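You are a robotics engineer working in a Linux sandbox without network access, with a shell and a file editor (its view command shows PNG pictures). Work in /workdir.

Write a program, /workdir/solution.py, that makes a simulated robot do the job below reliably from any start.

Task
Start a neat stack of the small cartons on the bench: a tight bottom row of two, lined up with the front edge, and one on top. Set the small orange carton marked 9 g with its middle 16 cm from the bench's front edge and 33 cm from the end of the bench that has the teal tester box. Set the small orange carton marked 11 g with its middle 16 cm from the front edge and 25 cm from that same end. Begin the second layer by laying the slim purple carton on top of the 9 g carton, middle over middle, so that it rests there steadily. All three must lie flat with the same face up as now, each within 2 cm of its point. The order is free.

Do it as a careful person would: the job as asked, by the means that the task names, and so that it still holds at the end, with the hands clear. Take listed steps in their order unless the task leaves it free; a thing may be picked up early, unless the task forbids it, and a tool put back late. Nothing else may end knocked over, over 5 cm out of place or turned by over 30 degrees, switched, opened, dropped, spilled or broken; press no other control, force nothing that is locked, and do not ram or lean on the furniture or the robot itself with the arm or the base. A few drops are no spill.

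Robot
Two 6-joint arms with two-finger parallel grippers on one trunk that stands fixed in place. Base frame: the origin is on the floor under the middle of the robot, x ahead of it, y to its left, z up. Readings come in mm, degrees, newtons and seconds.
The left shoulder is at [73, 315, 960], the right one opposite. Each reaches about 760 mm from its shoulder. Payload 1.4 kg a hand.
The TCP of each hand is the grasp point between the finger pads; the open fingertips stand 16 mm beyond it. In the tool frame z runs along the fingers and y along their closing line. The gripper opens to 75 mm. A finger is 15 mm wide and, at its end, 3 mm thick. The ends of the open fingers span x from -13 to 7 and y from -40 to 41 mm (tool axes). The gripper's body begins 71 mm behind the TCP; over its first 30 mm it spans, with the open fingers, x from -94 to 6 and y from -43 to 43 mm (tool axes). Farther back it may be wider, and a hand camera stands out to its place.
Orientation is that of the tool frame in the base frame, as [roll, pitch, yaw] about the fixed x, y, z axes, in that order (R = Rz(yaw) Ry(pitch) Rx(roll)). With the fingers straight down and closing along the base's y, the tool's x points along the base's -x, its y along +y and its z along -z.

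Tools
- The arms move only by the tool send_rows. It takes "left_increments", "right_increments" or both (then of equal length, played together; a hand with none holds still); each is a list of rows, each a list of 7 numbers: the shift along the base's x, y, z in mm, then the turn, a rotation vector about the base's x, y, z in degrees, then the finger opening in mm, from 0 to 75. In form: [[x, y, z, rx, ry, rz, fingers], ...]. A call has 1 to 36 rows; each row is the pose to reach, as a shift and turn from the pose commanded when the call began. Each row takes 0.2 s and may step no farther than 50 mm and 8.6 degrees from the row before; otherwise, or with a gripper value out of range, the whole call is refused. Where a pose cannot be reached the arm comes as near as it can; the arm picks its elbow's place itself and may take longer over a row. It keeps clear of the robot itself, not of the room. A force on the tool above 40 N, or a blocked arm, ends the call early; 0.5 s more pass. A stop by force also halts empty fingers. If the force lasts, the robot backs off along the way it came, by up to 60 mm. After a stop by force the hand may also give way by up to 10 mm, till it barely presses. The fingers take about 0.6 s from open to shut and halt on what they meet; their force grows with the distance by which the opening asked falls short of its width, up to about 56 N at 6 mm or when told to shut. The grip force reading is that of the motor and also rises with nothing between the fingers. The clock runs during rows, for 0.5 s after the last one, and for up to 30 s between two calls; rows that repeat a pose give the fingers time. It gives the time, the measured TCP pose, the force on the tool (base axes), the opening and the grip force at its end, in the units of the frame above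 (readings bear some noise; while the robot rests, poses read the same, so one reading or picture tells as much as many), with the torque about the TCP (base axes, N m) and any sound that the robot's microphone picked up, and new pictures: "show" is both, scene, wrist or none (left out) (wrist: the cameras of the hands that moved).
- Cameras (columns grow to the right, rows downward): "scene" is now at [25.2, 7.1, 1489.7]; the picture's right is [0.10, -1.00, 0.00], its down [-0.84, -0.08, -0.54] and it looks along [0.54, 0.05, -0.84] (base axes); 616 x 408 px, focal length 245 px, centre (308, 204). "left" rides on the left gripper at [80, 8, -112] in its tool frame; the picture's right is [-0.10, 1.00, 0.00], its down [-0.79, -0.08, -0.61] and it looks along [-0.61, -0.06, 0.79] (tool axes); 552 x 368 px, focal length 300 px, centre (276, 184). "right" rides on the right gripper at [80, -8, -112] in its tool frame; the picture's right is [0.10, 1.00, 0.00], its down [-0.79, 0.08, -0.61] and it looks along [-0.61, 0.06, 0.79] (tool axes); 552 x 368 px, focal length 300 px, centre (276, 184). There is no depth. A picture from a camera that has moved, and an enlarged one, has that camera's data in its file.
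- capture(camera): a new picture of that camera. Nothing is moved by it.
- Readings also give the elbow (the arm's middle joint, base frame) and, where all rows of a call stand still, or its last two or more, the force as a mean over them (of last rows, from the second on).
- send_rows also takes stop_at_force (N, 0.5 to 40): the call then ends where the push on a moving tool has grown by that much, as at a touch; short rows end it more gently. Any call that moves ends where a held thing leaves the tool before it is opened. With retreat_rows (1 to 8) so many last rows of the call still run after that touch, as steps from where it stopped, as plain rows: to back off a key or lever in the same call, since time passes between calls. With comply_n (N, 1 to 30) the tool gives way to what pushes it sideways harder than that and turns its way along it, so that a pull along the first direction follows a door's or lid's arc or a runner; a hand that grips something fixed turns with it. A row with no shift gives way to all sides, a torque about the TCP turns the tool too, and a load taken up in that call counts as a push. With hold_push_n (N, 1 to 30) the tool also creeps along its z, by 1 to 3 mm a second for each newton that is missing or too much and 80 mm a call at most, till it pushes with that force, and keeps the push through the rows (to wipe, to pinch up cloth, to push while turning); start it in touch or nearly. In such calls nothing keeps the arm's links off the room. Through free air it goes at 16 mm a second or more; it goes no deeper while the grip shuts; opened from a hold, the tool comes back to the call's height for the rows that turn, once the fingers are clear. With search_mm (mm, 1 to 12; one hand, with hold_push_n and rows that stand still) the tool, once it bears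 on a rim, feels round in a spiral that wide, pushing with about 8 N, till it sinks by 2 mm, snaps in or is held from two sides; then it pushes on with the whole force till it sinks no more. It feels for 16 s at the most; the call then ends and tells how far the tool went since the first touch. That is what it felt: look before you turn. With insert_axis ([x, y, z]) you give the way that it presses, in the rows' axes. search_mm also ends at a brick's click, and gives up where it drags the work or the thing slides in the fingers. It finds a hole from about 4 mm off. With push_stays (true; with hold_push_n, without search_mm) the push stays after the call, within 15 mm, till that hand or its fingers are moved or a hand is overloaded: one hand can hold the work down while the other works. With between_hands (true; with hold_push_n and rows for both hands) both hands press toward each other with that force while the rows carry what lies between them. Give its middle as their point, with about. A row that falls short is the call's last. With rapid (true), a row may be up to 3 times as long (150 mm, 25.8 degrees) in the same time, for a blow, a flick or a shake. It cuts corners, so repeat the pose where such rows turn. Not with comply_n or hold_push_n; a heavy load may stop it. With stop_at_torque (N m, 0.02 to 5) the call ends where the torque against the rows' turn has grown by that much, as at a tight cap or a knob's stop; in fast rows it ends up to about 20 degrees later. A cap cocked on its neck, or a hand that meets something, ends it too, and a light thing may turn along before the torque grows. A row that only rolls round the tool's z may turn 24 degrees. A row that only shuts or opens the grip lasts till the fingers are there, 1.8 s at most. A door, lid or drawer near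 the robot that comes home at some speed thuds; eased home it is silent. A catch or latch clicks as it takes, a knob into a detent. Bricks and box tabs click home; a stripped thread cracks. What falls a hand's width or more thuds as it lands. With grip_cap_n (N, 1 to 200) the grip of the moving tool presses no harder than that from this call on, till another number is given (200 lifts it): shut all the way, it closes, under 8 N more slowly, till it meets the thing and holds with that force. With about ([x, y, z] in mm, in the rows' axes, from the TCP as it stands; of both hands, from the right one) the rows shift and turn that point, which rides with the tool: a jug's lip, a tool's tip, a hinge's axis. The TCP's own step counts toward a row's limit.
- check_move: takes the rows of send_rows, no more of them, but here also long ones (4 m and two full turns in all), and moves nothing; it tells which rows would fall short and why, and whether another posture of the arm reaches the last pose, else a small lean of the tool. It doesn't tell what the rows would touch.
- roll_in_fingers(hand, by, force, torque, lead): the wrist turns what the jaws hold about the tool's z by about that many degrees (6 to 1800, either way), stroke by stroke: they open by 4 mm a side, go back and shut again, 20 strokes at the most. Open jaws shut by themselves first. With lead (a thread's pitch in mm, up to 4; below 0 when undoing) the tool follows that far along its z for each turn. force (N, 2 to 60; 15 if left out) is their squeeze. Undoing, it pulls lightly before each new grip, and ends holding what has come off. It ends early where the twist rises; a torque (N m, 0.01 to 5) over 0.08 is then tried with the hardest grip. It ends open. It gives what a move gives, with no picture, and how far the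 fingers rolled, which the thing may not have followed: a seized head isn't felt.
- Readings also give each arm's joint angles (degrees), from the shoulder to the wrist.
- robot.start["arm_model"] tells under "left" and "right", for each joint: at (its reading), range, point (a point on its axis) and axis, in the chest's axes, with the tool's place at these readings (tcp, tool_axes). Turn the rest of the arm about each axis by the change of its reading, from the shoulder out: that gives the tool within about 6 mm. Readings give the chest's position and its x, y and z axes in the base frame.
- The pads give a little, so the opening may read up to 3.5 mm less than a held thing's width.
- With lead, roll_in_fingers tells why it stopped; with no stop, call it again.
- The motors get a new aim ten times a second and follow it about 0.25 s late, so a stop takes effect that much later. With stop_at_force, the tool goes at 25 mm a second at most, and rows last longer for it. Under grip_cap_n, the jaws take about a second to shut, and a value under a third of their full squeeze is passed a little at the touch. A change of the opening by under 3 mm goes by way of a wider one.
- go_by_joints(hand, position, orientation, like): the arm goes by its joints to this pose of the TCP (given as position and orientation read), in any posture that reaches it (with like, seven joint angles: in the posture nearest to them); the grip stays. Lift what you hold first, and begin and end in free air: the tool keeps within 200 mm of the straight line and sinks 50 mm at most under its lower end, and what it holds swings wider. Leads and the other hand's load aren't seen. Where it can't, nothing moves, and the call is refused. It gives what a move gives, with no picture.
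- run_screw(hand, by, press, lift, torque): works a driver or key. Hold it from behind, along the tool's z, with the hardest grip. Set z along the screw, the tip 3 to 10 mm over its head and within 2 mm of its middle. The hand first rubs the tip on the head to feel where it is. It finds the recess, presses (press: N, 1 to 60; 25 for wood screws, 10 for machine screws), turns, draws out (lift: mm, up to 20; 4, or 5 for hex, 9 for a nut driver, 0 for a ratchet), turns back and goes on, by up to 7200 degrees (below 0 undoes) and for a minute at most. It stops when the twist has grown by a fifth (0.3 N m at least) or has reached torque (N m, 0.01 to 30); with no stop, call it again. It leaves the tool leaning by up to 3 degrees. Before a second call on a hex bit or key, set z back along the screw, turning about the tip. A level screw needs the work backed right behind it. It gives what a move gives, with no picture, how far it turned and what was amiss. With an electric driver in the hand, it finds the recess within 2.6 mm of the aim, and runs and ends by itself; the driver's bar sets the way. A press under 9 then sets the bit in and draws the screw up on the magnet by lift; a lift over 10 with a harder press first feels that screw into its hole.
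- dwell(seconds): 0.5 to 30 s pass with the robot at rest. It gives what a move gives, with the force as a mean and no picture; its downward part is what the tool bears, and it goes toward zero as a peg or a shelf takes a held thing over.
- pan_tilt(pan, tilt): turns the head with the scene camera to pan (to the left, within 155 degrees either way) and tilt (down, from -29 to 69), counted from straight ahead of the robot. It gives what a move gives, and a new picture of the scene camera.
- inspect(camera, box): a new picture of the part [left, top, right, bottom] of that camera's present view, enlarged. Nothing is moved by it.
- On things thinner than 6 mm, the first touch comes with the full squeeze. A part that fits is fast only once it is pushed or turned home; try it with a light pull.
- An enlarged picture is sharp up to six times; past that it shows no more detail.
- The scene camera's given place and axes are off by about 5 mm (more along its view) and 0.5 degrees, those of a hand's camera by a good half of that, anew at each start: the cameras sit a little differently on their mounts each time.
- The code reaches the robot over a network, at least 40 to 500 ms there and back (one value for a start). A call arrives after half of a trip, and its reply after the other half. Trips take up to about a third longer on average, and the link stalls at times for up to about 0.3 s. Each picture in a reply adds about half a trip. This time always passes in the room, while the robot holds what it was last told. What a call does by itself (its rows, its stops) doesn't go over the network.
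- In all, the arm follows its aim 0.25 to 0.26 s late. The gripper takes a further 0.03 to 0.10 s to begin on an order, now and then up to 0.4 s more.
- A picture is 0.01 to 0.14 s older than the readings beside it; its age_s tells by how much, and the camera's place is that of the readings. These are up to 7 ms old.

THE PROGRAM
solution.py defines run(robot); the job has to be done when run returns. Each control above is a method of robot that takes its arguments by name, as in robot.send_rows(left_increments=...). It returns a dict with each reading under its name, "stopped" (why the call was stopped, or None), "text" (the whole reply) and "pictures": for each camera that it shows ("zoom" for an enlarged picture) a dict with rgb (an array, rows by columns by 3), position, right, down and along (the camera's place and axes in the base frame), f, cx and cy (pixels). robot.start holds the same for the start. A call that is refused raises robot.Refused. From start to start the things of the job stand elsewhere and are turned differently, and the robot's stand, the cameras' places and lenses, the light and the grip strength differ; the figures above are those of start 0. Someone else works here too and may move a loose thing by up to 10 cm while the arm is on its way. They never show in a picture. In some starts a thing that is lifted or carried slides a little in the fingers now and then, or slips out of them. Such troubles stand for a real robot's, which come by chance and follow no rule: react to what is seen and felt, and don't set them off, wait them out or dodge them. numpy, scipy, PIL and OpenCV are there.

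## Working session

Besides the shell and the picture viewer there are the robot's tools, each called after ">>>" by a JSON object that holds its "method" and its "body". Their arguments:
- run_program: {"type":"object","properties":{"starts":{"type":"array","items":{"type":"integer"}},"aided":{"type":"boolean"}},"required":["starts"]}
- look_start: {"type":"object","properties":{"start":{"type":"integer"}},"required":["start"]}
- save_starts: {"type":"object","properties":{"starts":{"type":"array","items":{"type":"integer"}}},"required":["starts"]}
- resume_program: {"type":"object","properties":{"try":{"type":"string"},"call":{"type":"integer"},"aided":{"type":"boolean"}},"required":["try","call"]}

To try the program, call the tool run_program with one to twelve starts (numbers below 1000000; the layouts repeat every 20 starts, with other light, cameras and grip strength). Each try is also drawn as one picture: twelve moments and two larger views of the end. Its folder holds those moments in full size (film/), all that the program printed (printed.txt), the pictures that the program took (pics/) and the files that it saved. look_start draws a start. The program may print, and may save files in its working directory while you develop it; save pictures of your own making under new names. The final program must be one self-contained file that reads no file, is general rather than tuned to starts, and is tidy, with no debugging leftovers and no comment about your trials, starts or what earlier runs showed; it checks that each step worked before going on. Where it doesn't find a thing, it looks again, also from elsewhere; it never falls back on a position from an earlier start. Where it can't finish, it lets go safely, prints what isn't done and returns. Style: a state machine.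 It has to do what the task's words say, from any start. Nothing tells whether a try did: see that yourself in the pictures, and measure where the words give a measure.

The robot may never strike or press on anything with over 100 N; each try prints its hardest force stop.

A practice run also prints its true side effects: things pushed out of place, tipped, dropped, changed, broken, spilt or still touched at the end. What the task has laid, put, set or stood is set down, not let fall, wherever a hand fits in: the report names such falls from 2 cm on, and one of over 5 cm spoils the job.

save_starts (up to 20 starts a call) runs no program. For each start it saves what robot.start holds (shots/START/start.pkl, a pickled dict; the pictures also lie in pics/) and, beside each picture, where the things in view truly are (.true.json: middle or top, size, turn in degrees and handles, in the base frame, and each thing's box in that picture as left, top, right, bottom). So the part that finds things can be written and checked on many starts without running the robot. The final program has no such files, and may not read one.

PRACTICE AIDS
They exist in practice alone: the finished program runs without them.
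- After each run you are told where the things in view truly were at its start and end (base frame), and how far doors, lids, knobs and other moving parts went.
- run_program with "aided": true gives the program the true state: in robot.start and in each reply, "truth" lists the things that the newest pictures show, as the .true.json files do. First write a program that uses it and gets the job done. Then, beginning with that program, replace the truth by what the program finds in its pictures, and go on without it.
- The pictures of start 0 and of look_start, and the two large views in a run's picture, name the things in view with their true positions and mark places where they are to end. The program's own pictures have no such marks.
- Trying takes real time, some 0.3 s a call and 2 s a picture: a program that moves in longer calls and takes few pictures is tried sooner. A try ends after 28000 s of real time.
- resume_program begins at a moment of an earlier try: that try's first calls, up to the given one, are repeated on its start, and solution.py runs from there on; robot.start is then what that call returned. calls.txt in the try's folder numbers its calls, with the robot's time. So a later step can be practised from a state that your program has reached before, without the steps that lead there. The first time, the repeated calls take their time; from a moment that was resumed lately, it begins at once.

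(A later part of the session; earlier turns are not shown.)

View /tmp/a.png

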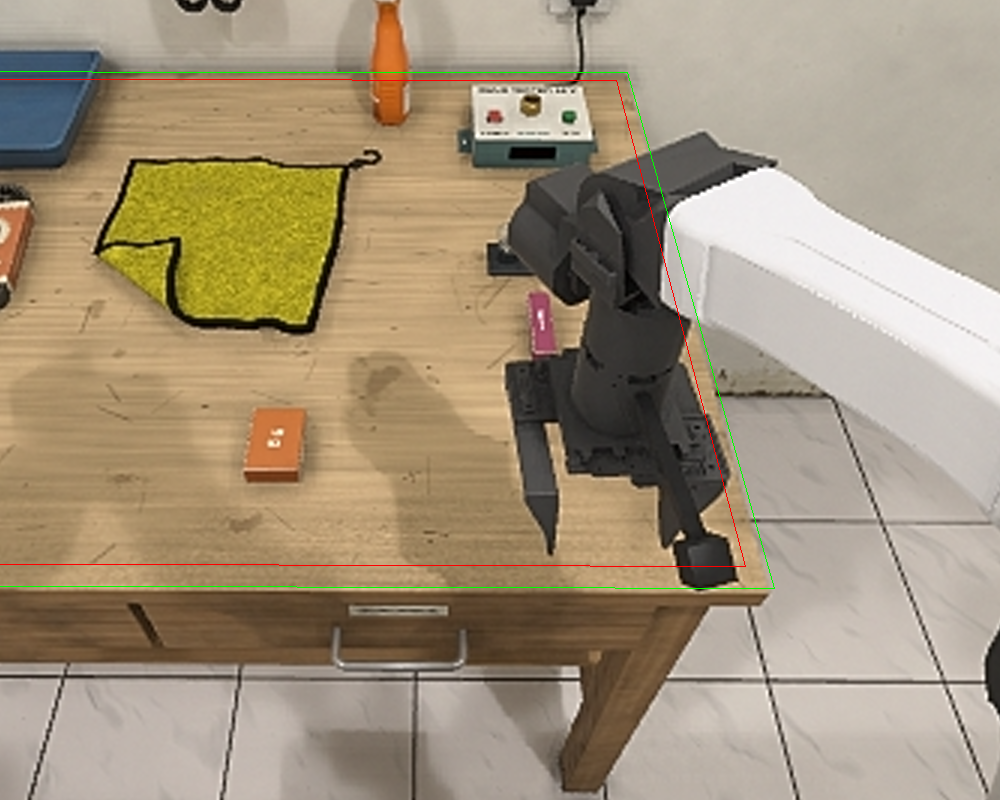

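```bash
cd /workdir; cat > dev/explore1.py <<'EOF'
import numpy as np, pickle
from scipy.spatial.transform import Rotation as Rot
LOG=[]
def tool(yaw,lean):
    D=np.diag([-1.,1,-1])
    return Rot.from_euler('z',yaw,degrees=True).as_matrix()@Rot.from_euler('y',-lean,degrees=True).as_matrix()@D
class B:
    def __init__(s,r):
        s.r=r;s.last=r.start;s.g={'left':75,'right':75};LOG.append(('start',{},r.start))
    def call(s,name,tag='',**k):
        out=getattr(s.r,name)(**k);LOG.append((name+':'+tag,k,out))
        if 'left_position' in out:s.last=out
        return out
    def pose(s,h):
        return np.array(s.last[h+'_position']),Rot.from_euler('xyz',s.last[h+'_orientation'],degrees=True).as_matrix()
    def move(s,h,p,R,g=None,step=35,tag='',**k):
        p0,R0=s.pose(h);d=np.array(p)-p0;w=Rot.from_matrix(R@R0.T).as_rotvec(degrees=True)
        n=int(max(1,np.ceil(np.linalg.norm(d)/step),np.ceil(np.linalg.norm(w)/7)))
        if g is not None:s.g[h]=g
        rows=[[*(d*(i+1)/n),*(w*(i+1)/n),s.g[h]] for i in range(n)]
        rows=[[float(v) for v in r] for r in rows]
        o=s.call('send_rows',tag,**{h+'_increments':rows},**k)
        p1,R1=s.pose(h)
        print(tag,h,'t',o['t'],'err',np.round(p1-p,1),np.round(Rot.from_matrix(R1@R.T).as_rotvec(degrees=True),1),'F',o[h+'_wrist_force'],o[h+'_gripper_width'],o[h+'_gripper_force'],o['stopped'])
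        return o
def proj(p,X):
    d=np.array(X)-p['position'];return p['cx']+p['f']*d@p['right']/(d@p['along']),p['cy']+p['f']*d@p['down']/(d@p['along'])
def run(robot):
    b=B(robot)
    try:
        b.move('right',(170,-480,1000),tool(-30,0),tag='park')
        b.move('left',(170,520,1000),tool(30,0),tag='park')
        o=b.call('pan_tilt',pan=0,tilt=55)
        print(o['text'])
        T={t['name']:t for t in o['truth']['things']} if isinstance(o['truth'],dict) else {t['name']:t for t in o['truth']}
        sc=o['pictures']['scene']
        names=['9 g roller box','11 g roller box','12 mm spark plug box']
        for n in names:
            u,v=proj(sc,T[n]['centre'])
            z=b.call('inspect',n,camera='scene',box=[int(u-51),int(v-34),int(u+51),int(v+34)])
        print(z['text'],z.keys(),{k:v for k,v in z['pictures']['zoom'].items() if k!='rgb'},z['pictures']['zoom']['rgb'].shape)
        for n,h,lean in zip(names,['left','right','right'],[15,15,40]):
            c=np.array(T[n]['centre'])
            R=tool(0,lean)
            for up in (110,70,45):
                p=c+[0,0,up]-np.array([up*0.3,0,0])
                b.move(h,p,R,tag=n+str(up))
                b.move(h,p,R,tag=n+str(up),show='both')
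            b.move(h,c+[-40,0,120],R,tag='up')
            if n==names[0]: b.move('left',(170,520,1000),tool(30,0),tag='park')
        print(b.last['text'])
    finally:
        pickle.dump(LOG,open('log.pkl','wb'))
EOF
cp dev/explore1.py solution.py
```

```text
(no output)
```

>>> {"method": "run_program", "body": {"starts": [0], "aided": true}}

```text
start 0: the program ran to its end; ended at 43 s after 28 calls; force stops 0; side effects: none; picture: runs/002_start0/film.png
truly, at the start (base frame, mm): 9 g roller box middle [452.0, 423.0, 811.0], turned 180.0 degrees; bench top top [700.0, 550.0, 800.0], turned 180.0 degrees; 11 g roller box middle [426.0, -72.0, 811.0], turned 180.0 degrees; 12 mm spark plug box middle [594.0, 64.0, 811.0], turned 180.0 degrees; sundries drawer middle [493.0, 68.0, 679.0], slid to 0.0 (shut 0.0, open 330.0); plugs drawer middle [493.0, 550.0, 679.0], slid to 0.0 (shut 0.0, open 330.0)
truly, at the end (base frame, mm): 9 g roller box middle [452.0, 423.0, 811.0], turned 180.0 degrees; bench top top [700.0, 550.0, 800.0], turned 180.0 degrees; 11 g roller box middle [426.0, -72.0, 811.0], turned 180.0 degrees; 12 mm spark plug box middle [594.0, 64.0, 811.0], turned 180.0 degrees; indicator bulb middle [700.0, 13.0, 832.0], turned 180.0 degrees; indicator bulb middle [700.0, -22.0, 832.0], turned 180.0 degrees; blackened bulb middle [700.0, -57.0, 832.0], turned 180.0 degrees; bulb rack middle [700.0, -40.0, 812.0], turned 180.0 degrees; sundries drawer middle [493.0, 68.0, 679.0], slid to 0.0 (shut 0.0, open 330.0); microfibre cloth middle [740.0, 289.0, 805.0]; cloth hook middle [888.0, 125.0, 802.0], turned -139.0 degrees; tester power switch middle [908.0, -42.0, 857.0], turned to -12.0 degrees (shut -12.0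, open 12.0); degreaser spray bottle middle [1010.0, 95.0, 912.0], turned 180.0 degrees
truly, parts that move: sundries drawer slides from 0 (shut) to 330 (open) mm: 0 at the start, 0 to 0 on the way, 0 at the end; plugs drawer slides from 0 (shut) to 330 (open) mm: 0 at the start, 0 to 0 on the way, 0 at the end; tester power switch turns from -12 (shut) to 12 (open) degrees: -12 at the start, -12 to -12 on the way, -12 at the end
 0.4] F [0.3, -1.1, -1.5] 75.4 0.0 None
park left t 21.5 err [2.2 0.8 1.3] [-0.2 -0.5  0.1] F [-0.8, -3.2, -3.8] 75.4 0.1 None
11 g roller box110 right t 25.3 err [ 1.2 -0.3  1.5] [ 0.4 -0.4  0.3] F [-6.3, -6.1, -0.8] 75.3 0.1 None
11 g roller box110 right t 26.4 err [1.5 0.1 0.8] [ 0.2 -0.2 -0. ] F [0.3, -0.2, 1.3] 75.3 0.1 None
11 g roller box70 right t 28.0 err [-0.6  2.4  3.1] [-0.1 -0.3 -0.2] F [0.2, 0.4, 2.2] 75.3 0.1 None
11 g roller box70 right t 29.0 err [ 0.8 -1.3  0. ] [-0.2  0.1  0.1] F [0.8, 0.6, 1.3] 75.3 0.0 None
11 g roller box45 right t 30.4 err [-0.3 -0.4 -0.1] [-0.   0.1 -0. ] F [-3.1, -1.1, 1.0] 75.3 0.0 None
11 g roller box45 right t 31.5 err [-0.4 -0.5 -0.3] [-0.1  0.2 -0. ] F [-1.9, -0.3, 2.1] 75.3 0.1 None
up right t 33.3 err [  0.7  -2.5 -10.1] [-0.6  0.8  0.3] F [5.3, 3.0, 0.8] 75.3 0.2 None
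12 mm spark plug box110 right t 35.5 err [-21.1 -15.9  10. ] [ 1.2  1.9 -0.5] F [-0.4, 0.3, -1.1] 75.3 0.0 None
12 mm spark plug box110 right t 36.6 err [-21.  -15.1   8.7] [ 1.1  1.9 -0.3] F [-3.6, -2.0, 1.6] 75.3 0.1 None
12 mm spark plug box70 right t 38.0 err [-25.7 -11.3  32.9] [0.8 1.2 0. ] F [-0.3, 0.4, 1.0] 75.3 0.0 None
12 mm spark plug box70 right t 39.1 err [-21.2 -12.4  22.3] [ 0.2  1.  -0.2] F [-3.5, -2.5, 2.2] 75.3 0.0 None
12 mm spark plug box45 right t 40.4 err [-26.5  -8.9  38.1] [-0.   0.8  0.2] F [-1.0, -0.7, 2.5] 75.3 0.1 None
12 mm spark plug box45 right t 41.5 err [-21.9  -9.3  27.7] [-0.1  0.8  0.1] F [-1.0, -0.8, 1.6] 75.3 0.1 None
up right t 42.9 err [  4.3  -8.9 -46.9] [-0.2  0.7  0.1] F [-1.0, -0.1, 0.0] 75.3 0.0 None
t: 42.9
left_position: [172.3, 521.4, 1002.3]
left_orientation: [-179.7, 0.6, -150.0]
left_wrist_force: [0.0, 0.6, -0.3]
left_moment: [-0.01, -0.01, 0.06]
left_gripper_width: 75.4
left_gripper_force: 0.1
left_joint angles: [-58.5, 2.8, 0.0, 96.6, 80.2, 89.5, -28.5]
left_elbow: [79.2, 326.3, 1222.8]
right_position: [558.3, 55.1, 884.1]
right_orientation: [-179.8, 39.3, -179.8]
right_wrist_force: [-1.0, -0.1, 0.0]
right_moment: [0.0, 0.03, -0.04]
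right_gripper_width: 75.3
right_gripper_force: 0.0
right_joint angles: [39.8, 73.5, 0.0, 14.5, 59.8, 113.9, 32.6]
right_elbow: [270.4, -125.5, 1035.8]
right hand out of reach, approached as far as the arm can: row 1 (row 1: the arm is stretched; short by 22.0 mm and 0.0 degrees)
right joints allow a turn about the tool's z of: [80.0, 0.0]
chest position: [0.0, 0.0, 959.9]
chest axes: [[1.0, 0.0, 0.0], [0.0, 1.0, 0.0], [0.0, 0.0, 1.0]]
head pan, tilt: [0.0, 55.1]
```

```bash
cd /workdir; ls runs/002_start0 runs/002_start0/pics | head -80 | tr '\n' ' '; head -60 runs/002_start0/printed.txt | cut -c1-600 | grep -v '^left_\|^right_\|^chest'
```

```text
runs/002_start0: calls.txt film film.png log.pkl pics printed.txt solution.py  runs/002_start0/pics: 000_left.json 000_left.png 000_right.json 000_right.png 000_scene.json 000_scene.png 004_scene.json 004_scene.png 005_zoom.json 005_zoom.png 006_zoom.json 006_zoom.png 007_zoom.json 007_zoom.png 009_left.json 009_left.png 009_scene.json 009_scene.png 011_left.json 011_left.png 011_scene.json 011_scene.png 013_left.json 013_left.png 013_scene.json 013_scene.png 018_right.json 018_right.png 018_scene.json 018_scene.png 020_right.json 020_right.png 020_scene.json 020_scene.png 022_right.json 022_right.png 022_scene.json 022_scene.png 025_right.json 025_right.png 025_scene.json 025_scene.png 027_right.json 027_right.png 027_scene.json 027_scene.png 029_right.json 029_right.png 029_scene.json 029_scene.png park right t 3.6 err [-2.5  2.2 -0.3] [ 0.3  0.3 -0.1] F [-2.0, 5.3, -4.1] 75.3 0.0 None
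park left t 5.5 err [-1.6 -0.6 -2.8] [ 0.1  0.7 -0.6] F [-0.6, -0.4, -2.8] 75.4 0.0 None
t: 7.0
head pan, tilt: [0.0, 55.1]
6.00 times; it has an f, cx and cy of its own dict_keys(['stopped', 'text', '6.00 times; it has an f, cx and cy of its own', 'truth', 'pictures']) {'position': array([  28.1,   -0. , 1492.6]), 'right': array([-5.e-04, -1.e+00,  0.e+00]), 'down': array([-8.199e-01,  4.000e-04, -5.725e-01]), 'along': array([ 5.725e-01, -3.000e-04, -8.199e-01]), 'f': 1471.4, 'cx': 416.0, 'cy': 330.0, 'age_s': 0.031} (408, 616, 3)
9 g roller box110 left t 11.2 err [-1.3 -0.2  3.8] [-0.4 -0.2  0.4] F [1.1, -0.2, 0.7] 75.4 0.1 None
9 g roller box110 left t 12.3 err [-0.1  0.   1.2] [-0.4 -0.1  0.3] F [-2.5, -1.0, -0.1] 75.4 0.1 None
9 g roller box70 left t 13.8 err [3.  0.4 3.9] [ 0.1 -0.8 -0.4] F [-0.3, 1.0, 1.9] 75.4 0.0 None
9 g roller box70 left t 14.9 err [ 1.5  0.4 -0.6] [-0.  -0.4 -0. ] F [-1.0, 0.4, 1.6] 75.4 0.1 None
9 g roller box45 left t 16.2 err [-2.2 -1.6 -2.4] [-0.2  0.8 -0.3] F [1.1, 1.3, 1.9] 75.4 0.0 None
9 g roller box45 left t 17.2 err [-0.8 -0.6 -3.3] [ 0.   0.3 -0. ] F [-0.9, -0.1, -0.2] 75.4 0.1 None
up left t 19.0 err [ 0.1  0.  -5. ] [0.1 0.6 0.4] F [0.3, -1.1, -1.5] 75.4 0.0 None
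park left t 21.5 err [2.2 0.8 1.3] [-0.2 -0.5  0.1] F [-0.8, -3.2, -3.8] 75.4 0.1 None
11 g roller box110 right t 25.3 err [ 1.2 -0.3  1.5] [ 0.4 -0.4  0.3] F [-6.3, -6.1, -0.8] 75.3 0.1 None
11 g roller box110 right t 26.4 err [1.5 0.1 0.8] [ 0.2 -0.2 -0. ] F [0.3, -0.2, 1.3] 75.3 0.1 None
11 g roller box70 right t 28.0 err [-0.6  2.4  3.1] [-0.1 -0.3 -0.2] F [0.2, 0.4, 2.2] 75.3 0.1 None
11 g roller box70 right t 29.0 err [ 0.8 -1.3  0. ] [-0.2  0.1  0.1] F [0.8, 0.6, 1.3] 75.3 0.0 None
11 g roller box45 right t 30.4 err [-0.3 -0.4 -0.1] [-0.   0.1 -0. ] F [-3.1, -1.1, 1.0] 75.3 0.0 None
11 g roller box45 right t 31.5 err [-0.4 -0.5 -0.3] [-0.1  0.2 -0. ] F [-1.9, -0.3, 2.1] 75.3 0.1 None
up right t 33.3 err [  0.7  -2.5 -10.1] [-0.6  0.8  0.3] F [5.3, 3.0, 0.8] 75.3 0.2 None
12 mm spark plug box110 right t 35.5 err [-21.1 -15.9  10. ] [ 1.2  1.9 -0.5] F [-0.4, 0.3, -1.1] 75.3 0.0 None
12 mm spark plug box110 right t 36.6 err [-21.  -15.1   8.7] [ 1.1  1.9 -0.3] F [-3.6, -2.0, 1.6] 75.3 0.1 None
12 mm spark plug box70 right t 38.0 err [-25.7 -11.3  32.9] [0.8 1.2 0. ] F [-0.3, 0.4, 1.0] 75.3 0.0 None
12 mm spark plug box70 right t 39.1 err [-21.2 -12.4  22.3] [ 0.2  1.  -0.2] F [-3.5, -2.5, 2.2] 75.3 0.0 None
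12 mm spark plug box45 right t 40.4 err [-26.5  -8.9  38.1] [-0.   0.8  0.2] F [-1.0, -0.7, 2.5] 75.3 0.1 None
12 mm spark plug box45 right t 41.5 err [-21.9  -9.3  27.7] [-0.1  0.8  0.1] F [-1.0, -0.8, 1.6] 75.3 0.1 None
up right t 42.9 err [  4.3  -8.9 -46.9] [-0.2  0.7  0.1] F [-1.0, -0.1, 0.0] 75.3 0.0 None
t: 42.9
```

```bash
cd /workdir; cat > dev/mont.py <<'EOF'
import sys,cv2,numpy as np
def mont(ims,cols,out,w=None):
    ims=[cv2.imread(i) if isinstance(i,str) else i for i in ims]
    W=w or max(i.shape[1] for i in ims)
    ims=[cv2.resize(i,(W,int(round(i.shape[0]*W/i.shape[1]))),interpolation=cv2.INTER_AREA if i.shape[1]>W else cv2.INTER_CUBIC) for i in ims]
    H=max(i.shape[0] for i in ims);rows=-(-len(ims)//cols)
    M=np.zeros((rows*H,cols*W,3),np.uint8)
    for k,i in enumerate(ims): M[k//cols*H:k//cols*H+i.shape[0],k%cols*W:(k%cols+1)*W]=i
    cv2.imwrite(out,M)
if __name__=='__main__':
    mont(sys.argv[4:],int(sys.argv[2]),sys.argv[1],int(sys.argv[3]))
EOF
cd runs/002_start0/pics; python3 /workdir/dev/mont.py /tmp/a.png 2 616 004_scene.png 005_zoom.png 006_zoom.png 007_zoom.png;  python3 /workdir/dev/mont.py /tmp/b.png 3 552 009_left.png 011_left.png 013_left.png 018_right.png 020_right.png 022_right.png 025_right.png 029_right.png 029_scene.png
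```

```text
(no output)
```

View /tmp/a.png

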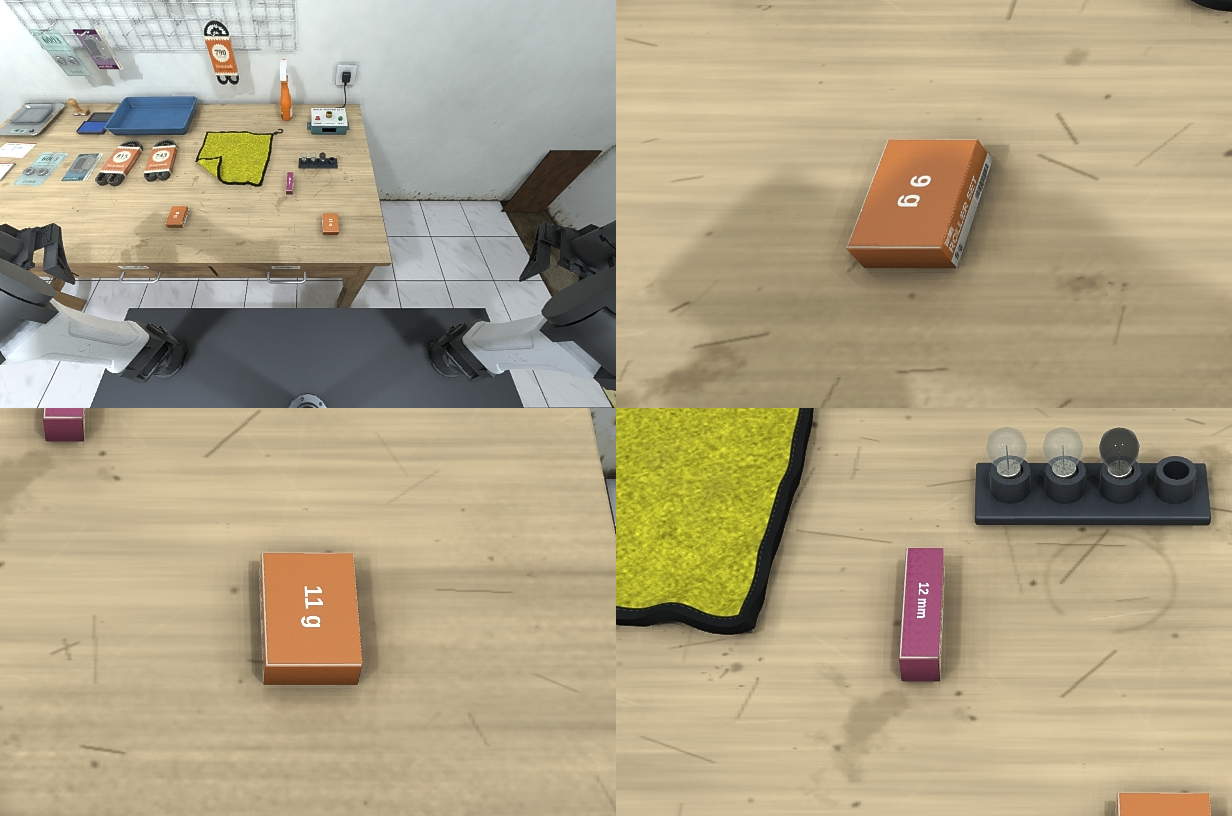

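View /tmp/b.png

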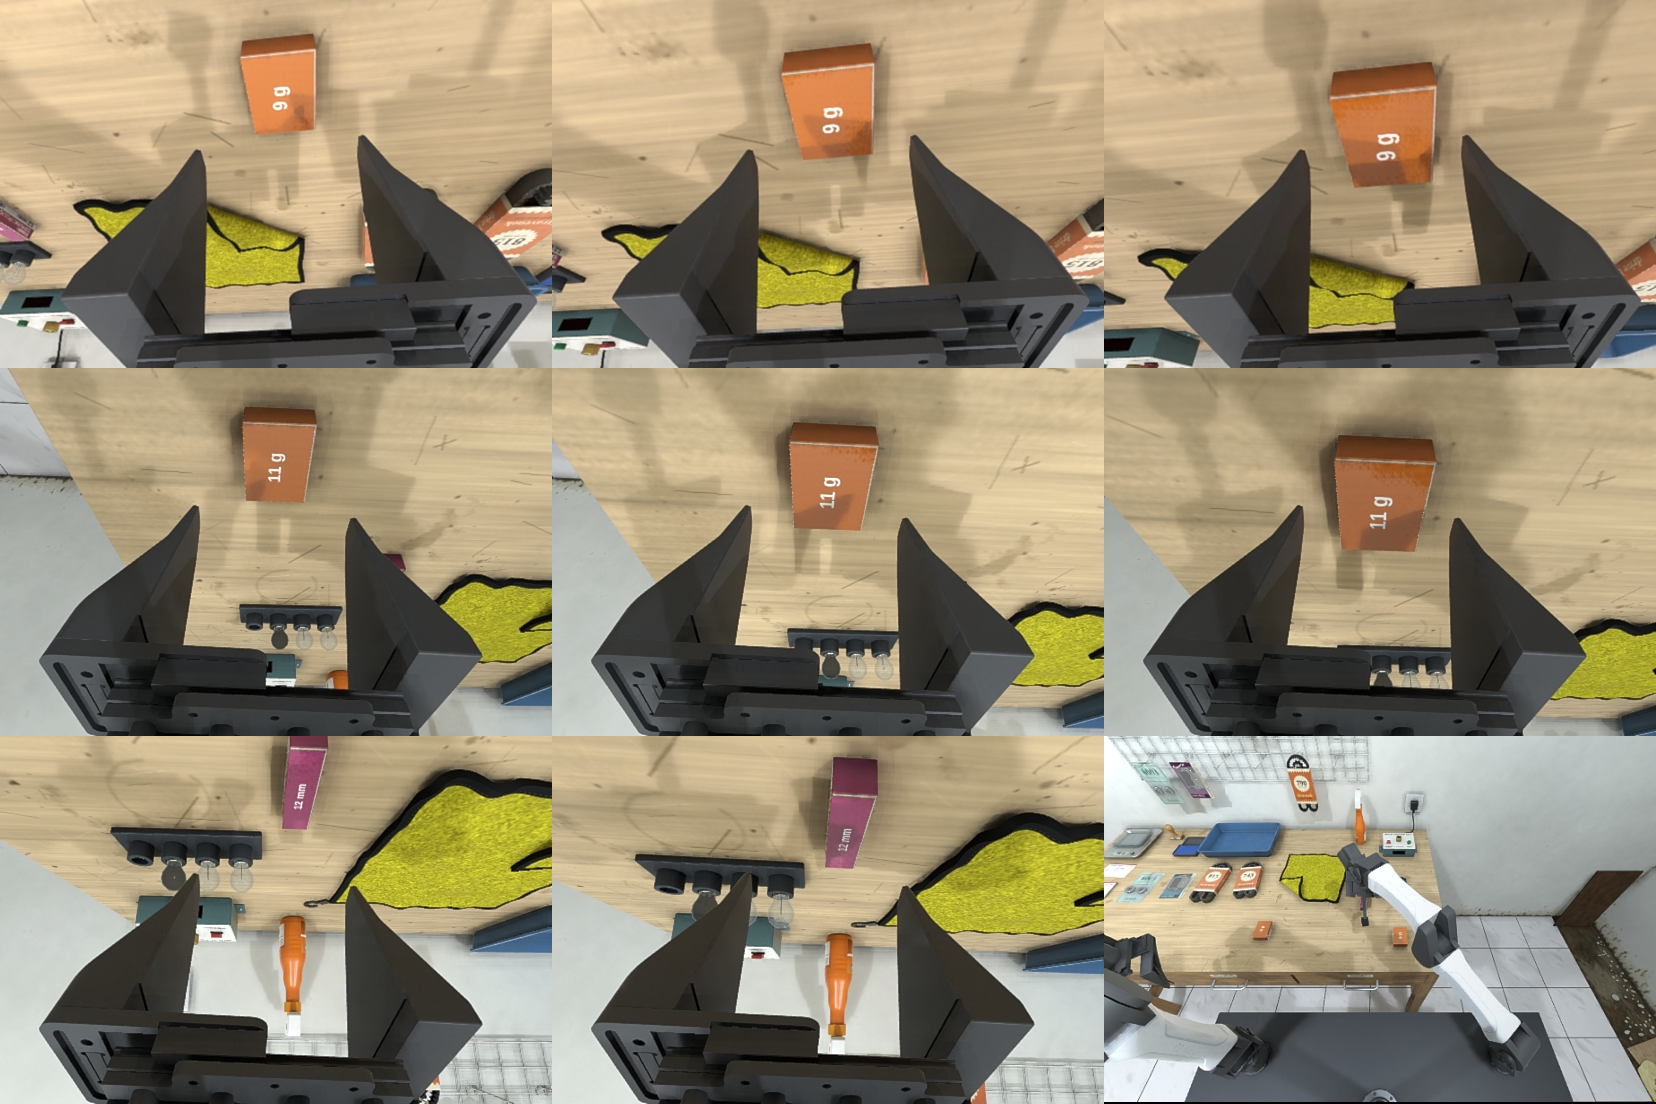

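```bash
cd /workdir/dev; cat > col.py <<'EOF'
import pickle,json,numpy as np,cv2
np.set_printoptions(precision=2,suppress=True,linewidth=200)
def proj(p,X):
    d=np.array(X)-p['position'];return np.stack([p['cx']+p['f']*(d@p['right'])/(d@p['along']),p['cy']+p['f']*(d@p['down'])/(d@p['along'])],-1)-.5
for i in range(20):
    s=pickle.load(open(f'../shots/{i}/start.pkl','rb'))
    line=f'{i:2d}'
    for c in ['scene','left','right']:
        p=s['pictures'][c];L=np.log(p['rgb'].astype(np.float32)+8);red=L[...,0]-L[...,1];blue=L[...,2]-L[...,1]
        w=(red>0.04)&(red<0.3)&(blue<-0.12)&(blue>-.6)&(p['rgb'][...,0]>100)
        line+=f' |{c[0]} w {np.median(red[w]):.2f},{np.median(blue[w]):.2f},{np.median(p["rgb"][...,0][w]):.0f}'
        for t in json.load(open(f'../shots/{i}/pics/000_{c}.true.json'))['things']:
            if 'box' in t['name']:
                l,tp,r,b=t['box'];rr=red[tp:b,l:r];bb=blue[tp:b,l:r];m=rr>np.median(red[w])+.12
                if m.sum()>30: line+=f" {t['name'][:2]}:{np.percentile(rr[m],30):.2f},{np.median(bb[m]):.2f}"
    print(line)
EOF
python3 col.py
```

```text
Traceback (most recent call last):
  File "/workdir/dev/col.py", line 14, in <module>
    l,tp,r,b=t['box'];rr=red[tp:b,l:r];bb=blue[tp:b,l:r];m=rr>np.median(red[w])+.12
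             ~^^^^^^^
KeyError: 'box'
```

```bash
cd /workdir/dev; sed -i "s/if 'box' in t\['name'\]:/if 'box' in t['name'] and 'box' in t:/" col.py; python3 col.py
```

```text
 0 |s w 0.09,-0.21,185 9 :0.36,-0.41 11:0.26,-0.30 12:0.39,0.18 |l w 0.13,-0.23,182 9 :0.47,-0.54 12:0.36,0.11 |r w 0.10,-0.24,174 11:0.44,-0.53 12:0.47,0.24
 1 |s w 0.16,-0.29,173 9 :0.46,-0.56 12:0.42,0.13 |l w 0.18,-0.31,187 9 :0.49,-0.56 |r w 0.18,-0.30,187 9 :0.48,-0.59 11:0.51,-0.59 12:0.54,0.15
 2 |s w 0.19,-0.30,167 9 :0.48,-0.50 11:0.41,-0.40 |l w 0.22,-0.34,173 9 :0.53,-0.55 |r w 0.19,-0.32,161 9 :0.54,-0.56 11:0.52,-0.57 12:0.59,0.16
 3 |s w 0.15,-0.24,172 9 :0.39,-0.35 11:0.41,-0.43 |l w 0.16,-0.24,207 9 :0.50,-0.44 11:0.50,-0.52 12:0.59,0.17 |r w 0.13,-0.23,140 9 :0.43,-0.42 11:0.44,-0.47 12:0.49,0.25
 4 |s w 0.21,-0.30,159 9 :0.53,-0.50 12:0.50,0.14 |l w 0.12,-0.23,144 9 :0.45,-0.42 |r w 0.11,-0.25,140 9 :0.43,-0.47 11:0.43,-0.53 12:0.43,0.22
 5 |s w 0.19,-0.32,151 9 :0.51,-0.56 12:0.52,0.09 |l w 0.17,-0.30,167 9 :0.48,-0.50 12:0.32,-0.12 |r w 0.20,-0.31,167 9 :0.56,-0.60 11:0.56,-0.62 12:0.71,0.20
 6 |s w 0.18,-0.27,179 9 :0.42,-0.42 11:0.39,-0.41 12:0.43,0.11 |l w 0.20,-0.28,183 9 :0.52,-0.50 11:0.52,-0.56 |r w 0.16,-0.25,182 9 :0.48,-0.44 11:0.49,-0.55 12:0.55,0.21
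 7 |s w 0.11,-0.25,177 9 :0.41,-0.49 11:0.37,-0.37 12:0.44,0.14 |l w 0.15,-0.27,178 9 :0.43,-0.50 12:0.31,-0.01 |r w 0.13,-0.23,165 11:0.44,-0.39 12:0.56,0.25
 8 |s w 0.17,-0.29,159 9 :0.51,-0.58 11:0.39,-0.41 12:0.52,0.17 |l w 0.20,-0.29,153 12:0.42,0.03 |r w 0.10,-0.27,156 9 :0.46,-0.63 11:0.45,-0.54 12:0.50,0.22
 9 |s w 0.10,-0.24,139 9 :0.42,-0.49 11:0.33,-0.41 12:0.40,0.20 |l w 0.13,-0.24,165 9 :0.46,-0.49 |r w 0.12,-0.25,179 9 :0.45,-0.51 11:0.39,-0.46 12:0.44,0.20
10 |s w 0.18,-0.31,168 9 :0.46,-0.55 11:0.44,-0.50 12:0.52,0.06 |l w 0.18,-0.32,200 9 :0.49,-0.56 |r w 0.21,-0.35,204 9 :0.55,-0.61 11:0.54,-0.59 12:0.60,0.10
11 |s w 0.15,-0.29,174 9 :0.46,-0.50 11:0.43,-0.56 12:0.50,0.17 |l w 0.14,-0.28,198 9 :0.44,-0.48 |r w 0.15,-0.30,193 9 :0.48,-0.51 11:0.50,-0.61 12:0.62,0.20
12 |s w 0.16,-0.29,173 9 :0.49,-0.54 11:0.39,-0.44 12:0.47,0.17 |l w 0.20,-0.33,189 9 :0.54,-0.58 |r w 0.17,-0.30,169 9 :0.51,-0.56 11:0.46,-0.53 12:0.57,0.20
13 |s w 0.13,-0.22,178 9 :0.42,-0.42 11:0.35,-0.34 12:0.35,0.14 |l w 0.15,-0.19,202 9 :0.48,-0.42 12:0.55,0.21 |r w 0.14,-0.22,171 9 :0.48,-0.48 11:0.45,-0.48 12:0.60,0.30
14 |s w 0.12,-0.26,157 9 :0.40,-0.49 12:0.38,0.14 |l w 0.18,-0.32,162 9 :0.49,-0.56 12:0.42,0.02 |r w 0.15,-0.29,172 9 :0.51,-0.63 11:0.51,-0.61 12:0.58,0.20
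15 |s w 0.11,-0.22,185 9 :0.43,-0.45 12:0.37,0.24 |l w 0.15,-0.23,180 9 :0.38,-0.42 12:0.32,0.02 |r w 0.15,-0.23,177 9 :0.43,-0.56 11:0.47,-0.50 12:0.48,0.24
16 |s w 0.13,-0.22,174 9 :0.43,-0.51 11:0.35,-0.33 12:0.48,0.20 |l w 0.13,-0.22,186 9 :0.40,-0.46 12:0.36,0.11 |r w 0.14,-0.22,190 9 :0.47,-0.53 11:0.49,-0.57 12:0.61,0.27
17 |s w 0.11,-0.21,160 9 :0.41,-0.45 11:0.39,-0.42 12:0.32,0.14 |l w 0.15,-0.23,196 9 :0.32,-0.33 |r w 0.15,-0.21,172 9 :0.50,-0.51 11:0.39,-0.39 12:0.54,0.28
18 |s w 0.14,-0.21,190 9 :0.41,-0.37 11:0.38,-0.38 12:0.42,0.18 |l w 0.15,-0.23,200 9 :0.46,-0.42 |r w 0.13,-0.21,201 9 :0.47,-0.43 11:0.45,-0.44 12:0.59,0.27
19 |s w 0.17,-0.26,185 9 :0.49,-0.48 11:0.37,-0.33 12:0.56,0.17 |l w 0.17,-0.27,171 9 :0.44,-0.47 12:0.39,0.07 |r w 0.17,-0.27,186 9 :0.51,-0.51 11:0.52,-0.54 12:0.58,0.22
```

```bash
cd /workdir/runs/002_start0/pics; python3 - <<'EOF'
import cv2,numpy as np,sys
sys.path.insert(0,'/workdir/dev');from mont import mont
out=[];o2=[]
for f,(x,y) in [('013_left',(280,125)),('029_right',(298,80)),('005_zoom',(305,205))]:
    im=cv2.imread(f+'.png')[y-75:y+75,x-80:x+80]
    L=np.log(im.astype(np.float32)+8);r=np.clip((L[...,2]-L[...,1])*350,0,255).astype(np.uint8)
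    out.append(im);o2.append(cv2.cvtColor(r,cv2.COLOR_GRAY2BGR))
mont(out+o2,3,'/tmp/a.png',480)
EOF
```

```text
(no output)
```

View /tmp/a.png

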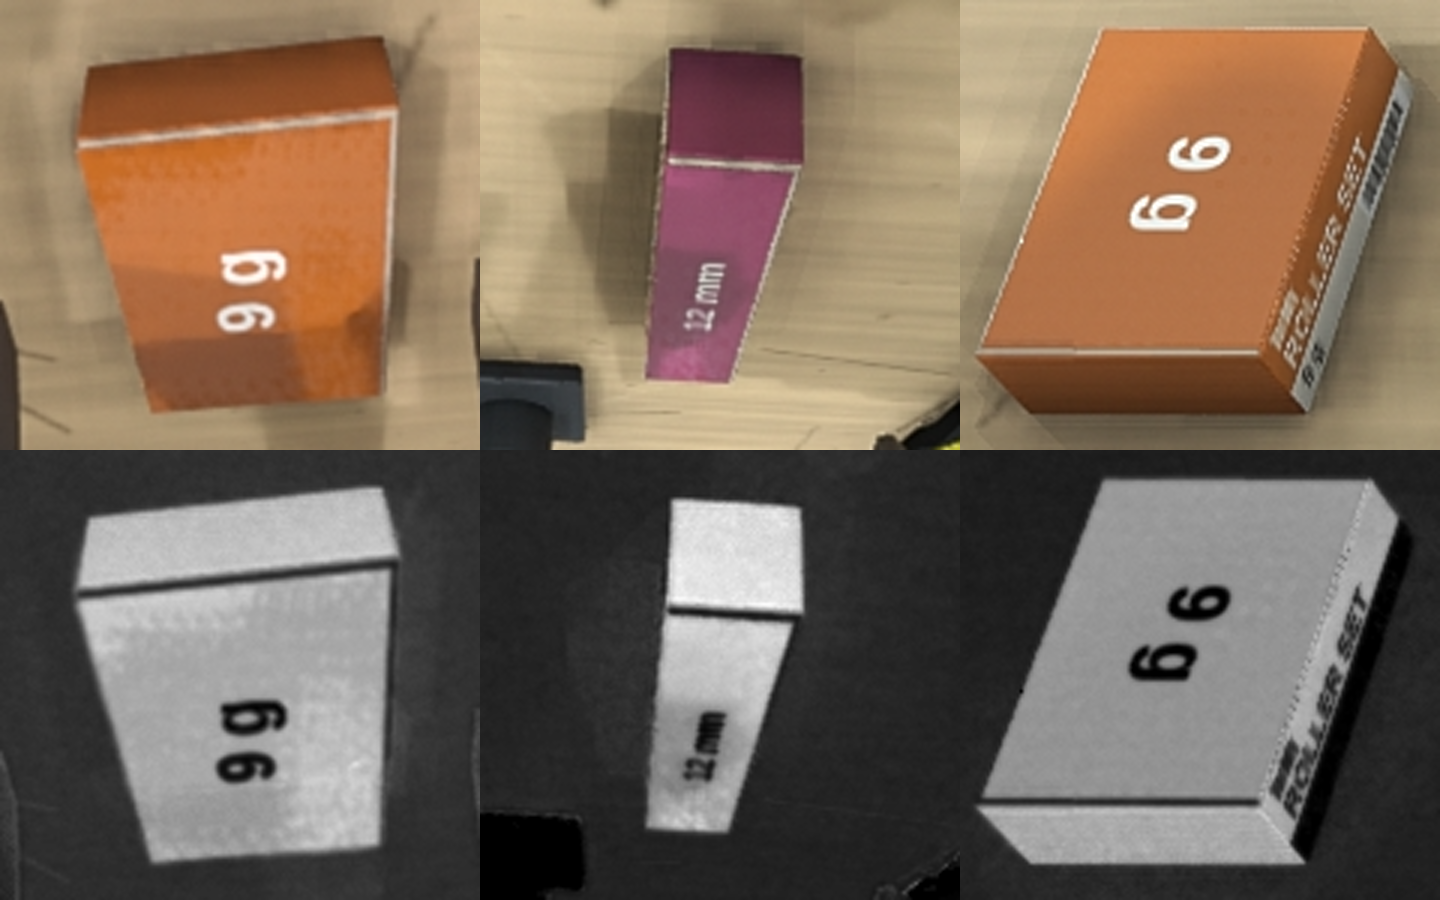

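```bash
cd /workdir/dev; cat > vis0.py <<'EOF'
import numpy as np, cv2
from scipy.spatial.transform import Rotation as Rot
def rotz(deg): return Rot.from_euler('z',deg,degrees=True).as_matrix()
def rot(v): return Rot.from_rotvec(v,degrees=True).as_matrix()
def rotvec(R): return Rot.from_matrix(R).as_rotvec(degrees=True)
class View:
    def __init__(s,pic,wood=None):
        s.rgb=np.asarray(pic['rgb']);s.pos=np.array(pic['position'],float)
        s.R=Rot.from_matrix(np.array([pic['right'],pic['down'],pic['along']],float).T).as_matrix()
        s.f=pic['f'];s.c=np.array([pic['cx'],pic['cy']])-.5
        L=np.log(s.rgb.astype(np.float32)+8);red=L[...,0]-L[...,1];blue=L[...,2]-L[...,1]
        if wood is None:
            w=(red>0.04)&(red<0.3)&(blue<-0.12)&(blue>-.45)&(s.rgb[...,0]>90)
            wood=np.median(red[w]),np.median(blue[w])
        s.wood=wood;s.red=(red-wood[0]).astype(np.float32);s.blue=(blue-wood[1]).astype(np.float32);s.lum=L[...,1]
    def project(s,X):
        d=(np.asarray(X,float)-s.pos)@s.R
        return s.c+s.f*d[...,:2]/d[...,2:]
    def on_plane(s,uv,z):
        uv=np.asarray(uv,float);d=np.concatenate([(uv-s.c)/s.f,np.ones(uv.shape[:-1]+(1,))],-1)@s.R.T
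        return s.pos+d*((z-s.pos[2])/d[...,2:])
    def sample(s,img,uv,border=0):
        uv=uv.astype(np.float32)
        return cv2.remap(img,uv[...,0],uv[...,1],cv2.INTER_LINEAR,borderValue=border)
def box_edges(size,cam):
    a,b,c=np.array(size)/2;E=[]
    for sx in(1,-1):
        vis=sx*cam[0]>a
        E.append(((sx*a,-b,c),(sx*a,b,c),(0,0,c),'crease' if vis else 'step'))
        if vis:
            E.append(((sx*a,-b,-c),(sx*a,b,-c),(sx*a,0,0),'step'))
            for sy in(1,-1):
                if sy*cam[1]<b: E.append(((sx*a,sy*b,-c),(sx*a,sy*b,c),(sx*a,0,0),'step'))
    for sy in(1,-1):
        vis=sy*cam[1]>b
        E.append(((-a,sy*b,c),(a,sy*b,c),(0,0,c),'side' if vis else 'step'))
    return E
def fit_box(v,size,R,t,sig_t=(30,30,10),sig_r=(4,4,20),reach=(6,4,2.5,1.5,1.5),dbg=None):
    R0,t0=R.copy(),np.array(t,float);t=t0.copy()
    red=cv2.GaussianBlur(v.red,(0,0),0.6)
    for rng in reach:
        cam=(v.pos-t)@R;px=v.f/np.linalg.norm(v.pos-t)
        P=[];N=[];K=[]
        for A,B,I,kind in box_edges(size,cam):
            A,B,I=map(np.array,(A,B,I));n=max(3,int(np.linalg.norm(B-A)/2))
            pts=A+np.linspace(.1,.9,n)[:,None]*(B-A)
            a,b,i=v.project(np.array([A,B,I])@R.T+t);d=(b-a)/np.linalg.norm(b-a);nn=np.array([d[1],-d[0]])
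            if nn@(a-i)<0:nn=-nn
            P.append(pts);N.append(np.tile(nn,(n,1)));K+=[kind]*n
        P=np.concatenate(P);N=np.concatenate(N);K=np.array(K)
        uv=v.project(P@R.T+t);L=max(2.5,rng*px);off=np.arange(-L-2,L+2.01,.5)
        grid=uv[:,None]+off[None,:,None]*N[:,None]
        pr=v.sample(red,grid);
        step=pr[:,:-8][:, :]*0+pr[:,2:-6]-pr[:,6:-2]
        valley=np.minimum(pr[:,:-8],pr[:,8:])-pr[:,4:-4]
        resp=np.where((K=='crease')[:,None],valley*1.5,step)
        o=off[4:-4];j=np.argmax(resp*(1-.3*(o/L)**2),1);i=np.arange(len(j));best=resp[i,j]
        jm,jp=np.clip(j-1,0,len(o)-1),np.clip(j+1,0,len(o)-1)
        den=resp[i,jm]-2*best+resp[i,jp];d=o[j]+np.clip(.25*(resp[i,jm]-resp[i,jp])/np.minimum(den,-1e-6),-.5,.5)
        ok=(best>.07)&(j>0)&(j<len(o)-1)
        d=d+np.where(K=='side',.6*px,np.where(K=='step',0.15*px,0))
        tgt=uv+d[:,None]*N
        wk=np.where(K=='side',.4,1.)*ok
        for it in range(4):
            X=P@R.T+t;u=v.project(X);r=((tgt-u)*N).sum(1)
            J=np.zeros((len(P),6))
            for k in range(3):
                e=np.eye(3)[k]
                J[:,k]=((v.project(X+e*.1)-u)*N).sum(1)/.1
                J[:,3+k]=((v.project(X+np.cross(e,X-t)*np.radians(.1))-u)*N).sum(1)/.1
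            sc=max(.5,L/4 if it<2 else L/8);w=wk/(1+(r/sc)**2)/1.0**2
            Wp=1/np.r_[sig_t,sig_r]**2;e0=np.r_[t-t0,rotvec(R@R0.T)]
            H=J.T@(J*w[:,None])+np.diag(Wp);x=np.linalg.solve(H,J.T@(w*r)-Wp*e0)
            t=t+x[:3];R=rot(x[3:])@R
    good=ok&(np.abs(r)<max(1,.8*px))
    if dbg is not None: dbg.update(uv=tgt,good=good,fit=u,r=r,K=K,H=H)
    return R,t,good[K!='side'].mean()
CORN=np.array([[x,y,z] for x in(-.5,.5) for y in(-.5,.5) for z in(-.5,.5)])
def coarse(v,size,kind,guess,z0=800,radius=60,yaws=range(0,180,6)):
    res=2.;n=int((radius+60)/res);g=np.arange(-n,n+1)*res;zt=z0+size[2]
    X=np.stack([*np.meshgrid(guess[0]+g,guess[1]+g),np.full((len(g),len(g)),zt)],-1)
    m=((v.red>.15)&((v.blue>.2) if kind=='purple' else (v.blue<0.0))).astype(np.float32)
    M=v.sample(m,v.project(X));best=(-9,)
    for yaw in yaws:
        C=CORN*size@rotz(yaw).T+[guess[0],guess[1],z0+size[2]/2]
        q=(v.on_plane(v.project(C),zt)[:,:2]-guess[:2])/res;h=int(np.abs(q).max()+4)
        T=np.zeros((2*h+1,2*h+1),np.uint8);cv2.fillConvexPoly(T,cv2.convexHull(np.round((q+h)*16).astype(np.int32)),1,shift=4)
        ring=cv2.dilate(T,np.ones((5,5),np.uint8))-T
        S=cv2.filter2D(M,-1,(T/T.sum()-.5*ring/ring.sum()).astype(np.float32),borderType=cv2.BORDER_CONSTANT)
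        _,s,_,(i,j)=cv2.minMaxLoc(S)
        if s>best[0]:best=(s,np.array([guess[0]+g[i],guess[1]+g[j],z0+size[2]/2]),yaw)
    return best
EOF
cat > t1.py <<'EOF'
import pickle,sys
from vis0 import *
from mont import mont
np.set_printoptions(precision=1,suppress=True,linewidth=200)
LOG=pickle.load(open(sys.argv[1],'rb'));ims=[]
for name,k,o in LOG:
    if 'box' not in name or not o.get('pictures'):continue
    tr=o['truth'];tr=tr['things'] if isinstance(tr,dict) else tr
    T=[t for t in tr if t['name'] in name][0];kind='purple' if 'plug' in name else 'orange'
    for c,p in o['pictures'].items():
        if c=='scene':continue
        v=View(p);s,t,yaw=coarse(v,np.array(T['size']),kind,np.array(T['centre']))
        yaw=(yaw+90)%180-90
        d={}
        R,t,q=fit_box(v,T['size'],rotz(yaw),t,dbg=d,**({'sig_t':(30,30,.01),'sig_r':(.01,.01,20)} if c=='zoom' else {}))
        line=f"{name[:26]:26s} {c:5s} s{s:.2f} q{q:.2f} seen-true {t-T['centre']} {rotvec(R)} sd {np.sqrt(np.diag(np.linalg.inv(d['H'])))}"
        if c!='zoom':
            tcp=np.array(o[c+'_position']);line+=f" tcp true-read {R.T@(tcp-t)+T['centre']-tcp}"
        print(line)
        im=cv2.resize(v.rgb[...,::-1],None,fx=3,fy=3,interpolation=cv2.INTER_CUBIC)
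        for u,g,f in zip(d['uv'],d['good'],d['fit']):cv2.circle(im,tuple(np.round(u*3+1).astype(int)),2,(0,255,0) if g else (255,0,0),-1)
        x,y=(v.project(t)*3).astype(int);ims.append(np.pad(im,((230,230),(230,230),(0,0)))[y:y+460,x:x+460])
mont(ims[:12],4,'/tmp/a.png',360)
EOF
python3 t1.py ../runs/002_start0/log.pkl
```

```text
inspect:9 g roller box     zoom  s0.81 q0.70 seen-true [ 1.6  2.1 -0. ] [0.  0.  0.1] sd [0.1 0.1 0.  0.  0.  0.3]
inspect:11 g roller box    zoom  s0.90 q0.79 seen-true [ 0.4  0.7 -0. ] [0. 0. 0.] sd [0.1 0.1 0.  0.  0.  0.2]
inspect:12 mm spark plug b zoom  s0.73 q0.75 seen-true [ 1.3 -0.2  0.5] [ 0.   0.  -0.4] sd [0.2 0.1 0.  0.  0.  0.3]
send_rows:9 g roller box11 left  s0.85 q0.90 seen-true [ 3.2  3.1 -2.4] [ 0.7 -0.5  0.6] sd [0.4 0.2 0.6 0.9 0.3 0.3] tcp true-read [-2.2 -1.4  2.7]
send_rows:9 g roller box70 left  s0.87 q0.92 seen-true [ 1.8  3.4 -1.7] [ 1.2 -0.6  1. ] sd [0.3 0.1 0.4 0.7 0.3 0.3] tcp true-read [-1.1 -1.5  2. ]
send_rows:9 g roller box45 left  s0.88 q0.93 seen-true [ 1.5  3.7 -1.2] [ 1.5 -0.9  0.8] sd [0.3 0.1 0.3 0.6 0.2 0.2] tcp true-read [-0.8 -2.3  1.5]
send_rows:11 g roller box1 right s0.85 q0.90 seen-true [ 7.2  1.5 -5. ] [ 0.  -1.2  3. ] sd [0.4 0.2 0.6 0.9 0.4 0.4] tcp true-read [-4.7  0.6  5.8]
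send_rows:11 g roller box7 right s0.86 q0.89 seen-true [ 6.5 -0.1 -4.3] [-0.4 -1.2  2.9] sd [0.3 0.1 0.4 0.8 0.3 0.3] tcp true-read [-4.9  1.   4.8]
send_rows:11 g roller box4 right s0.85 q0.87 seen-true [ 6.   0.2 -4.3] [-1.1 -1.6  2.6] sd [0.3 0.1 0.3 0.7 0.3 0.3] tcp true-read [-4.6 -0.2  4.8]
send_rows:12 mm spark plug right s0.73 q0.75 seen-true [11.   1.8 -1.7] [-1.6 -2.7  1.7] sd [2.  0.5 1.5 1.7 0.5 0.3] tcp true-read [-5.7 -3.3  4.2]
send_rows:12 mm spark plug right s0.77 q0.90 seen-true [8.8 0.4 0.9] [-0.3 -2.1  1.4] sd [1.1 0.3 0.8 1.3 0.4 0.3] tcp true-read [-5.7  0.2  0.8]
send_rows:12 mm spark plug right s0.77 q0.87 seen-true [9.  0.1 1.6] [-1.6 -2.3  1.4] sd [0.9 0.3 0.6 1.1 0.3 0.3] tcp true-read [-6.4 -1.1 -0.2]
```

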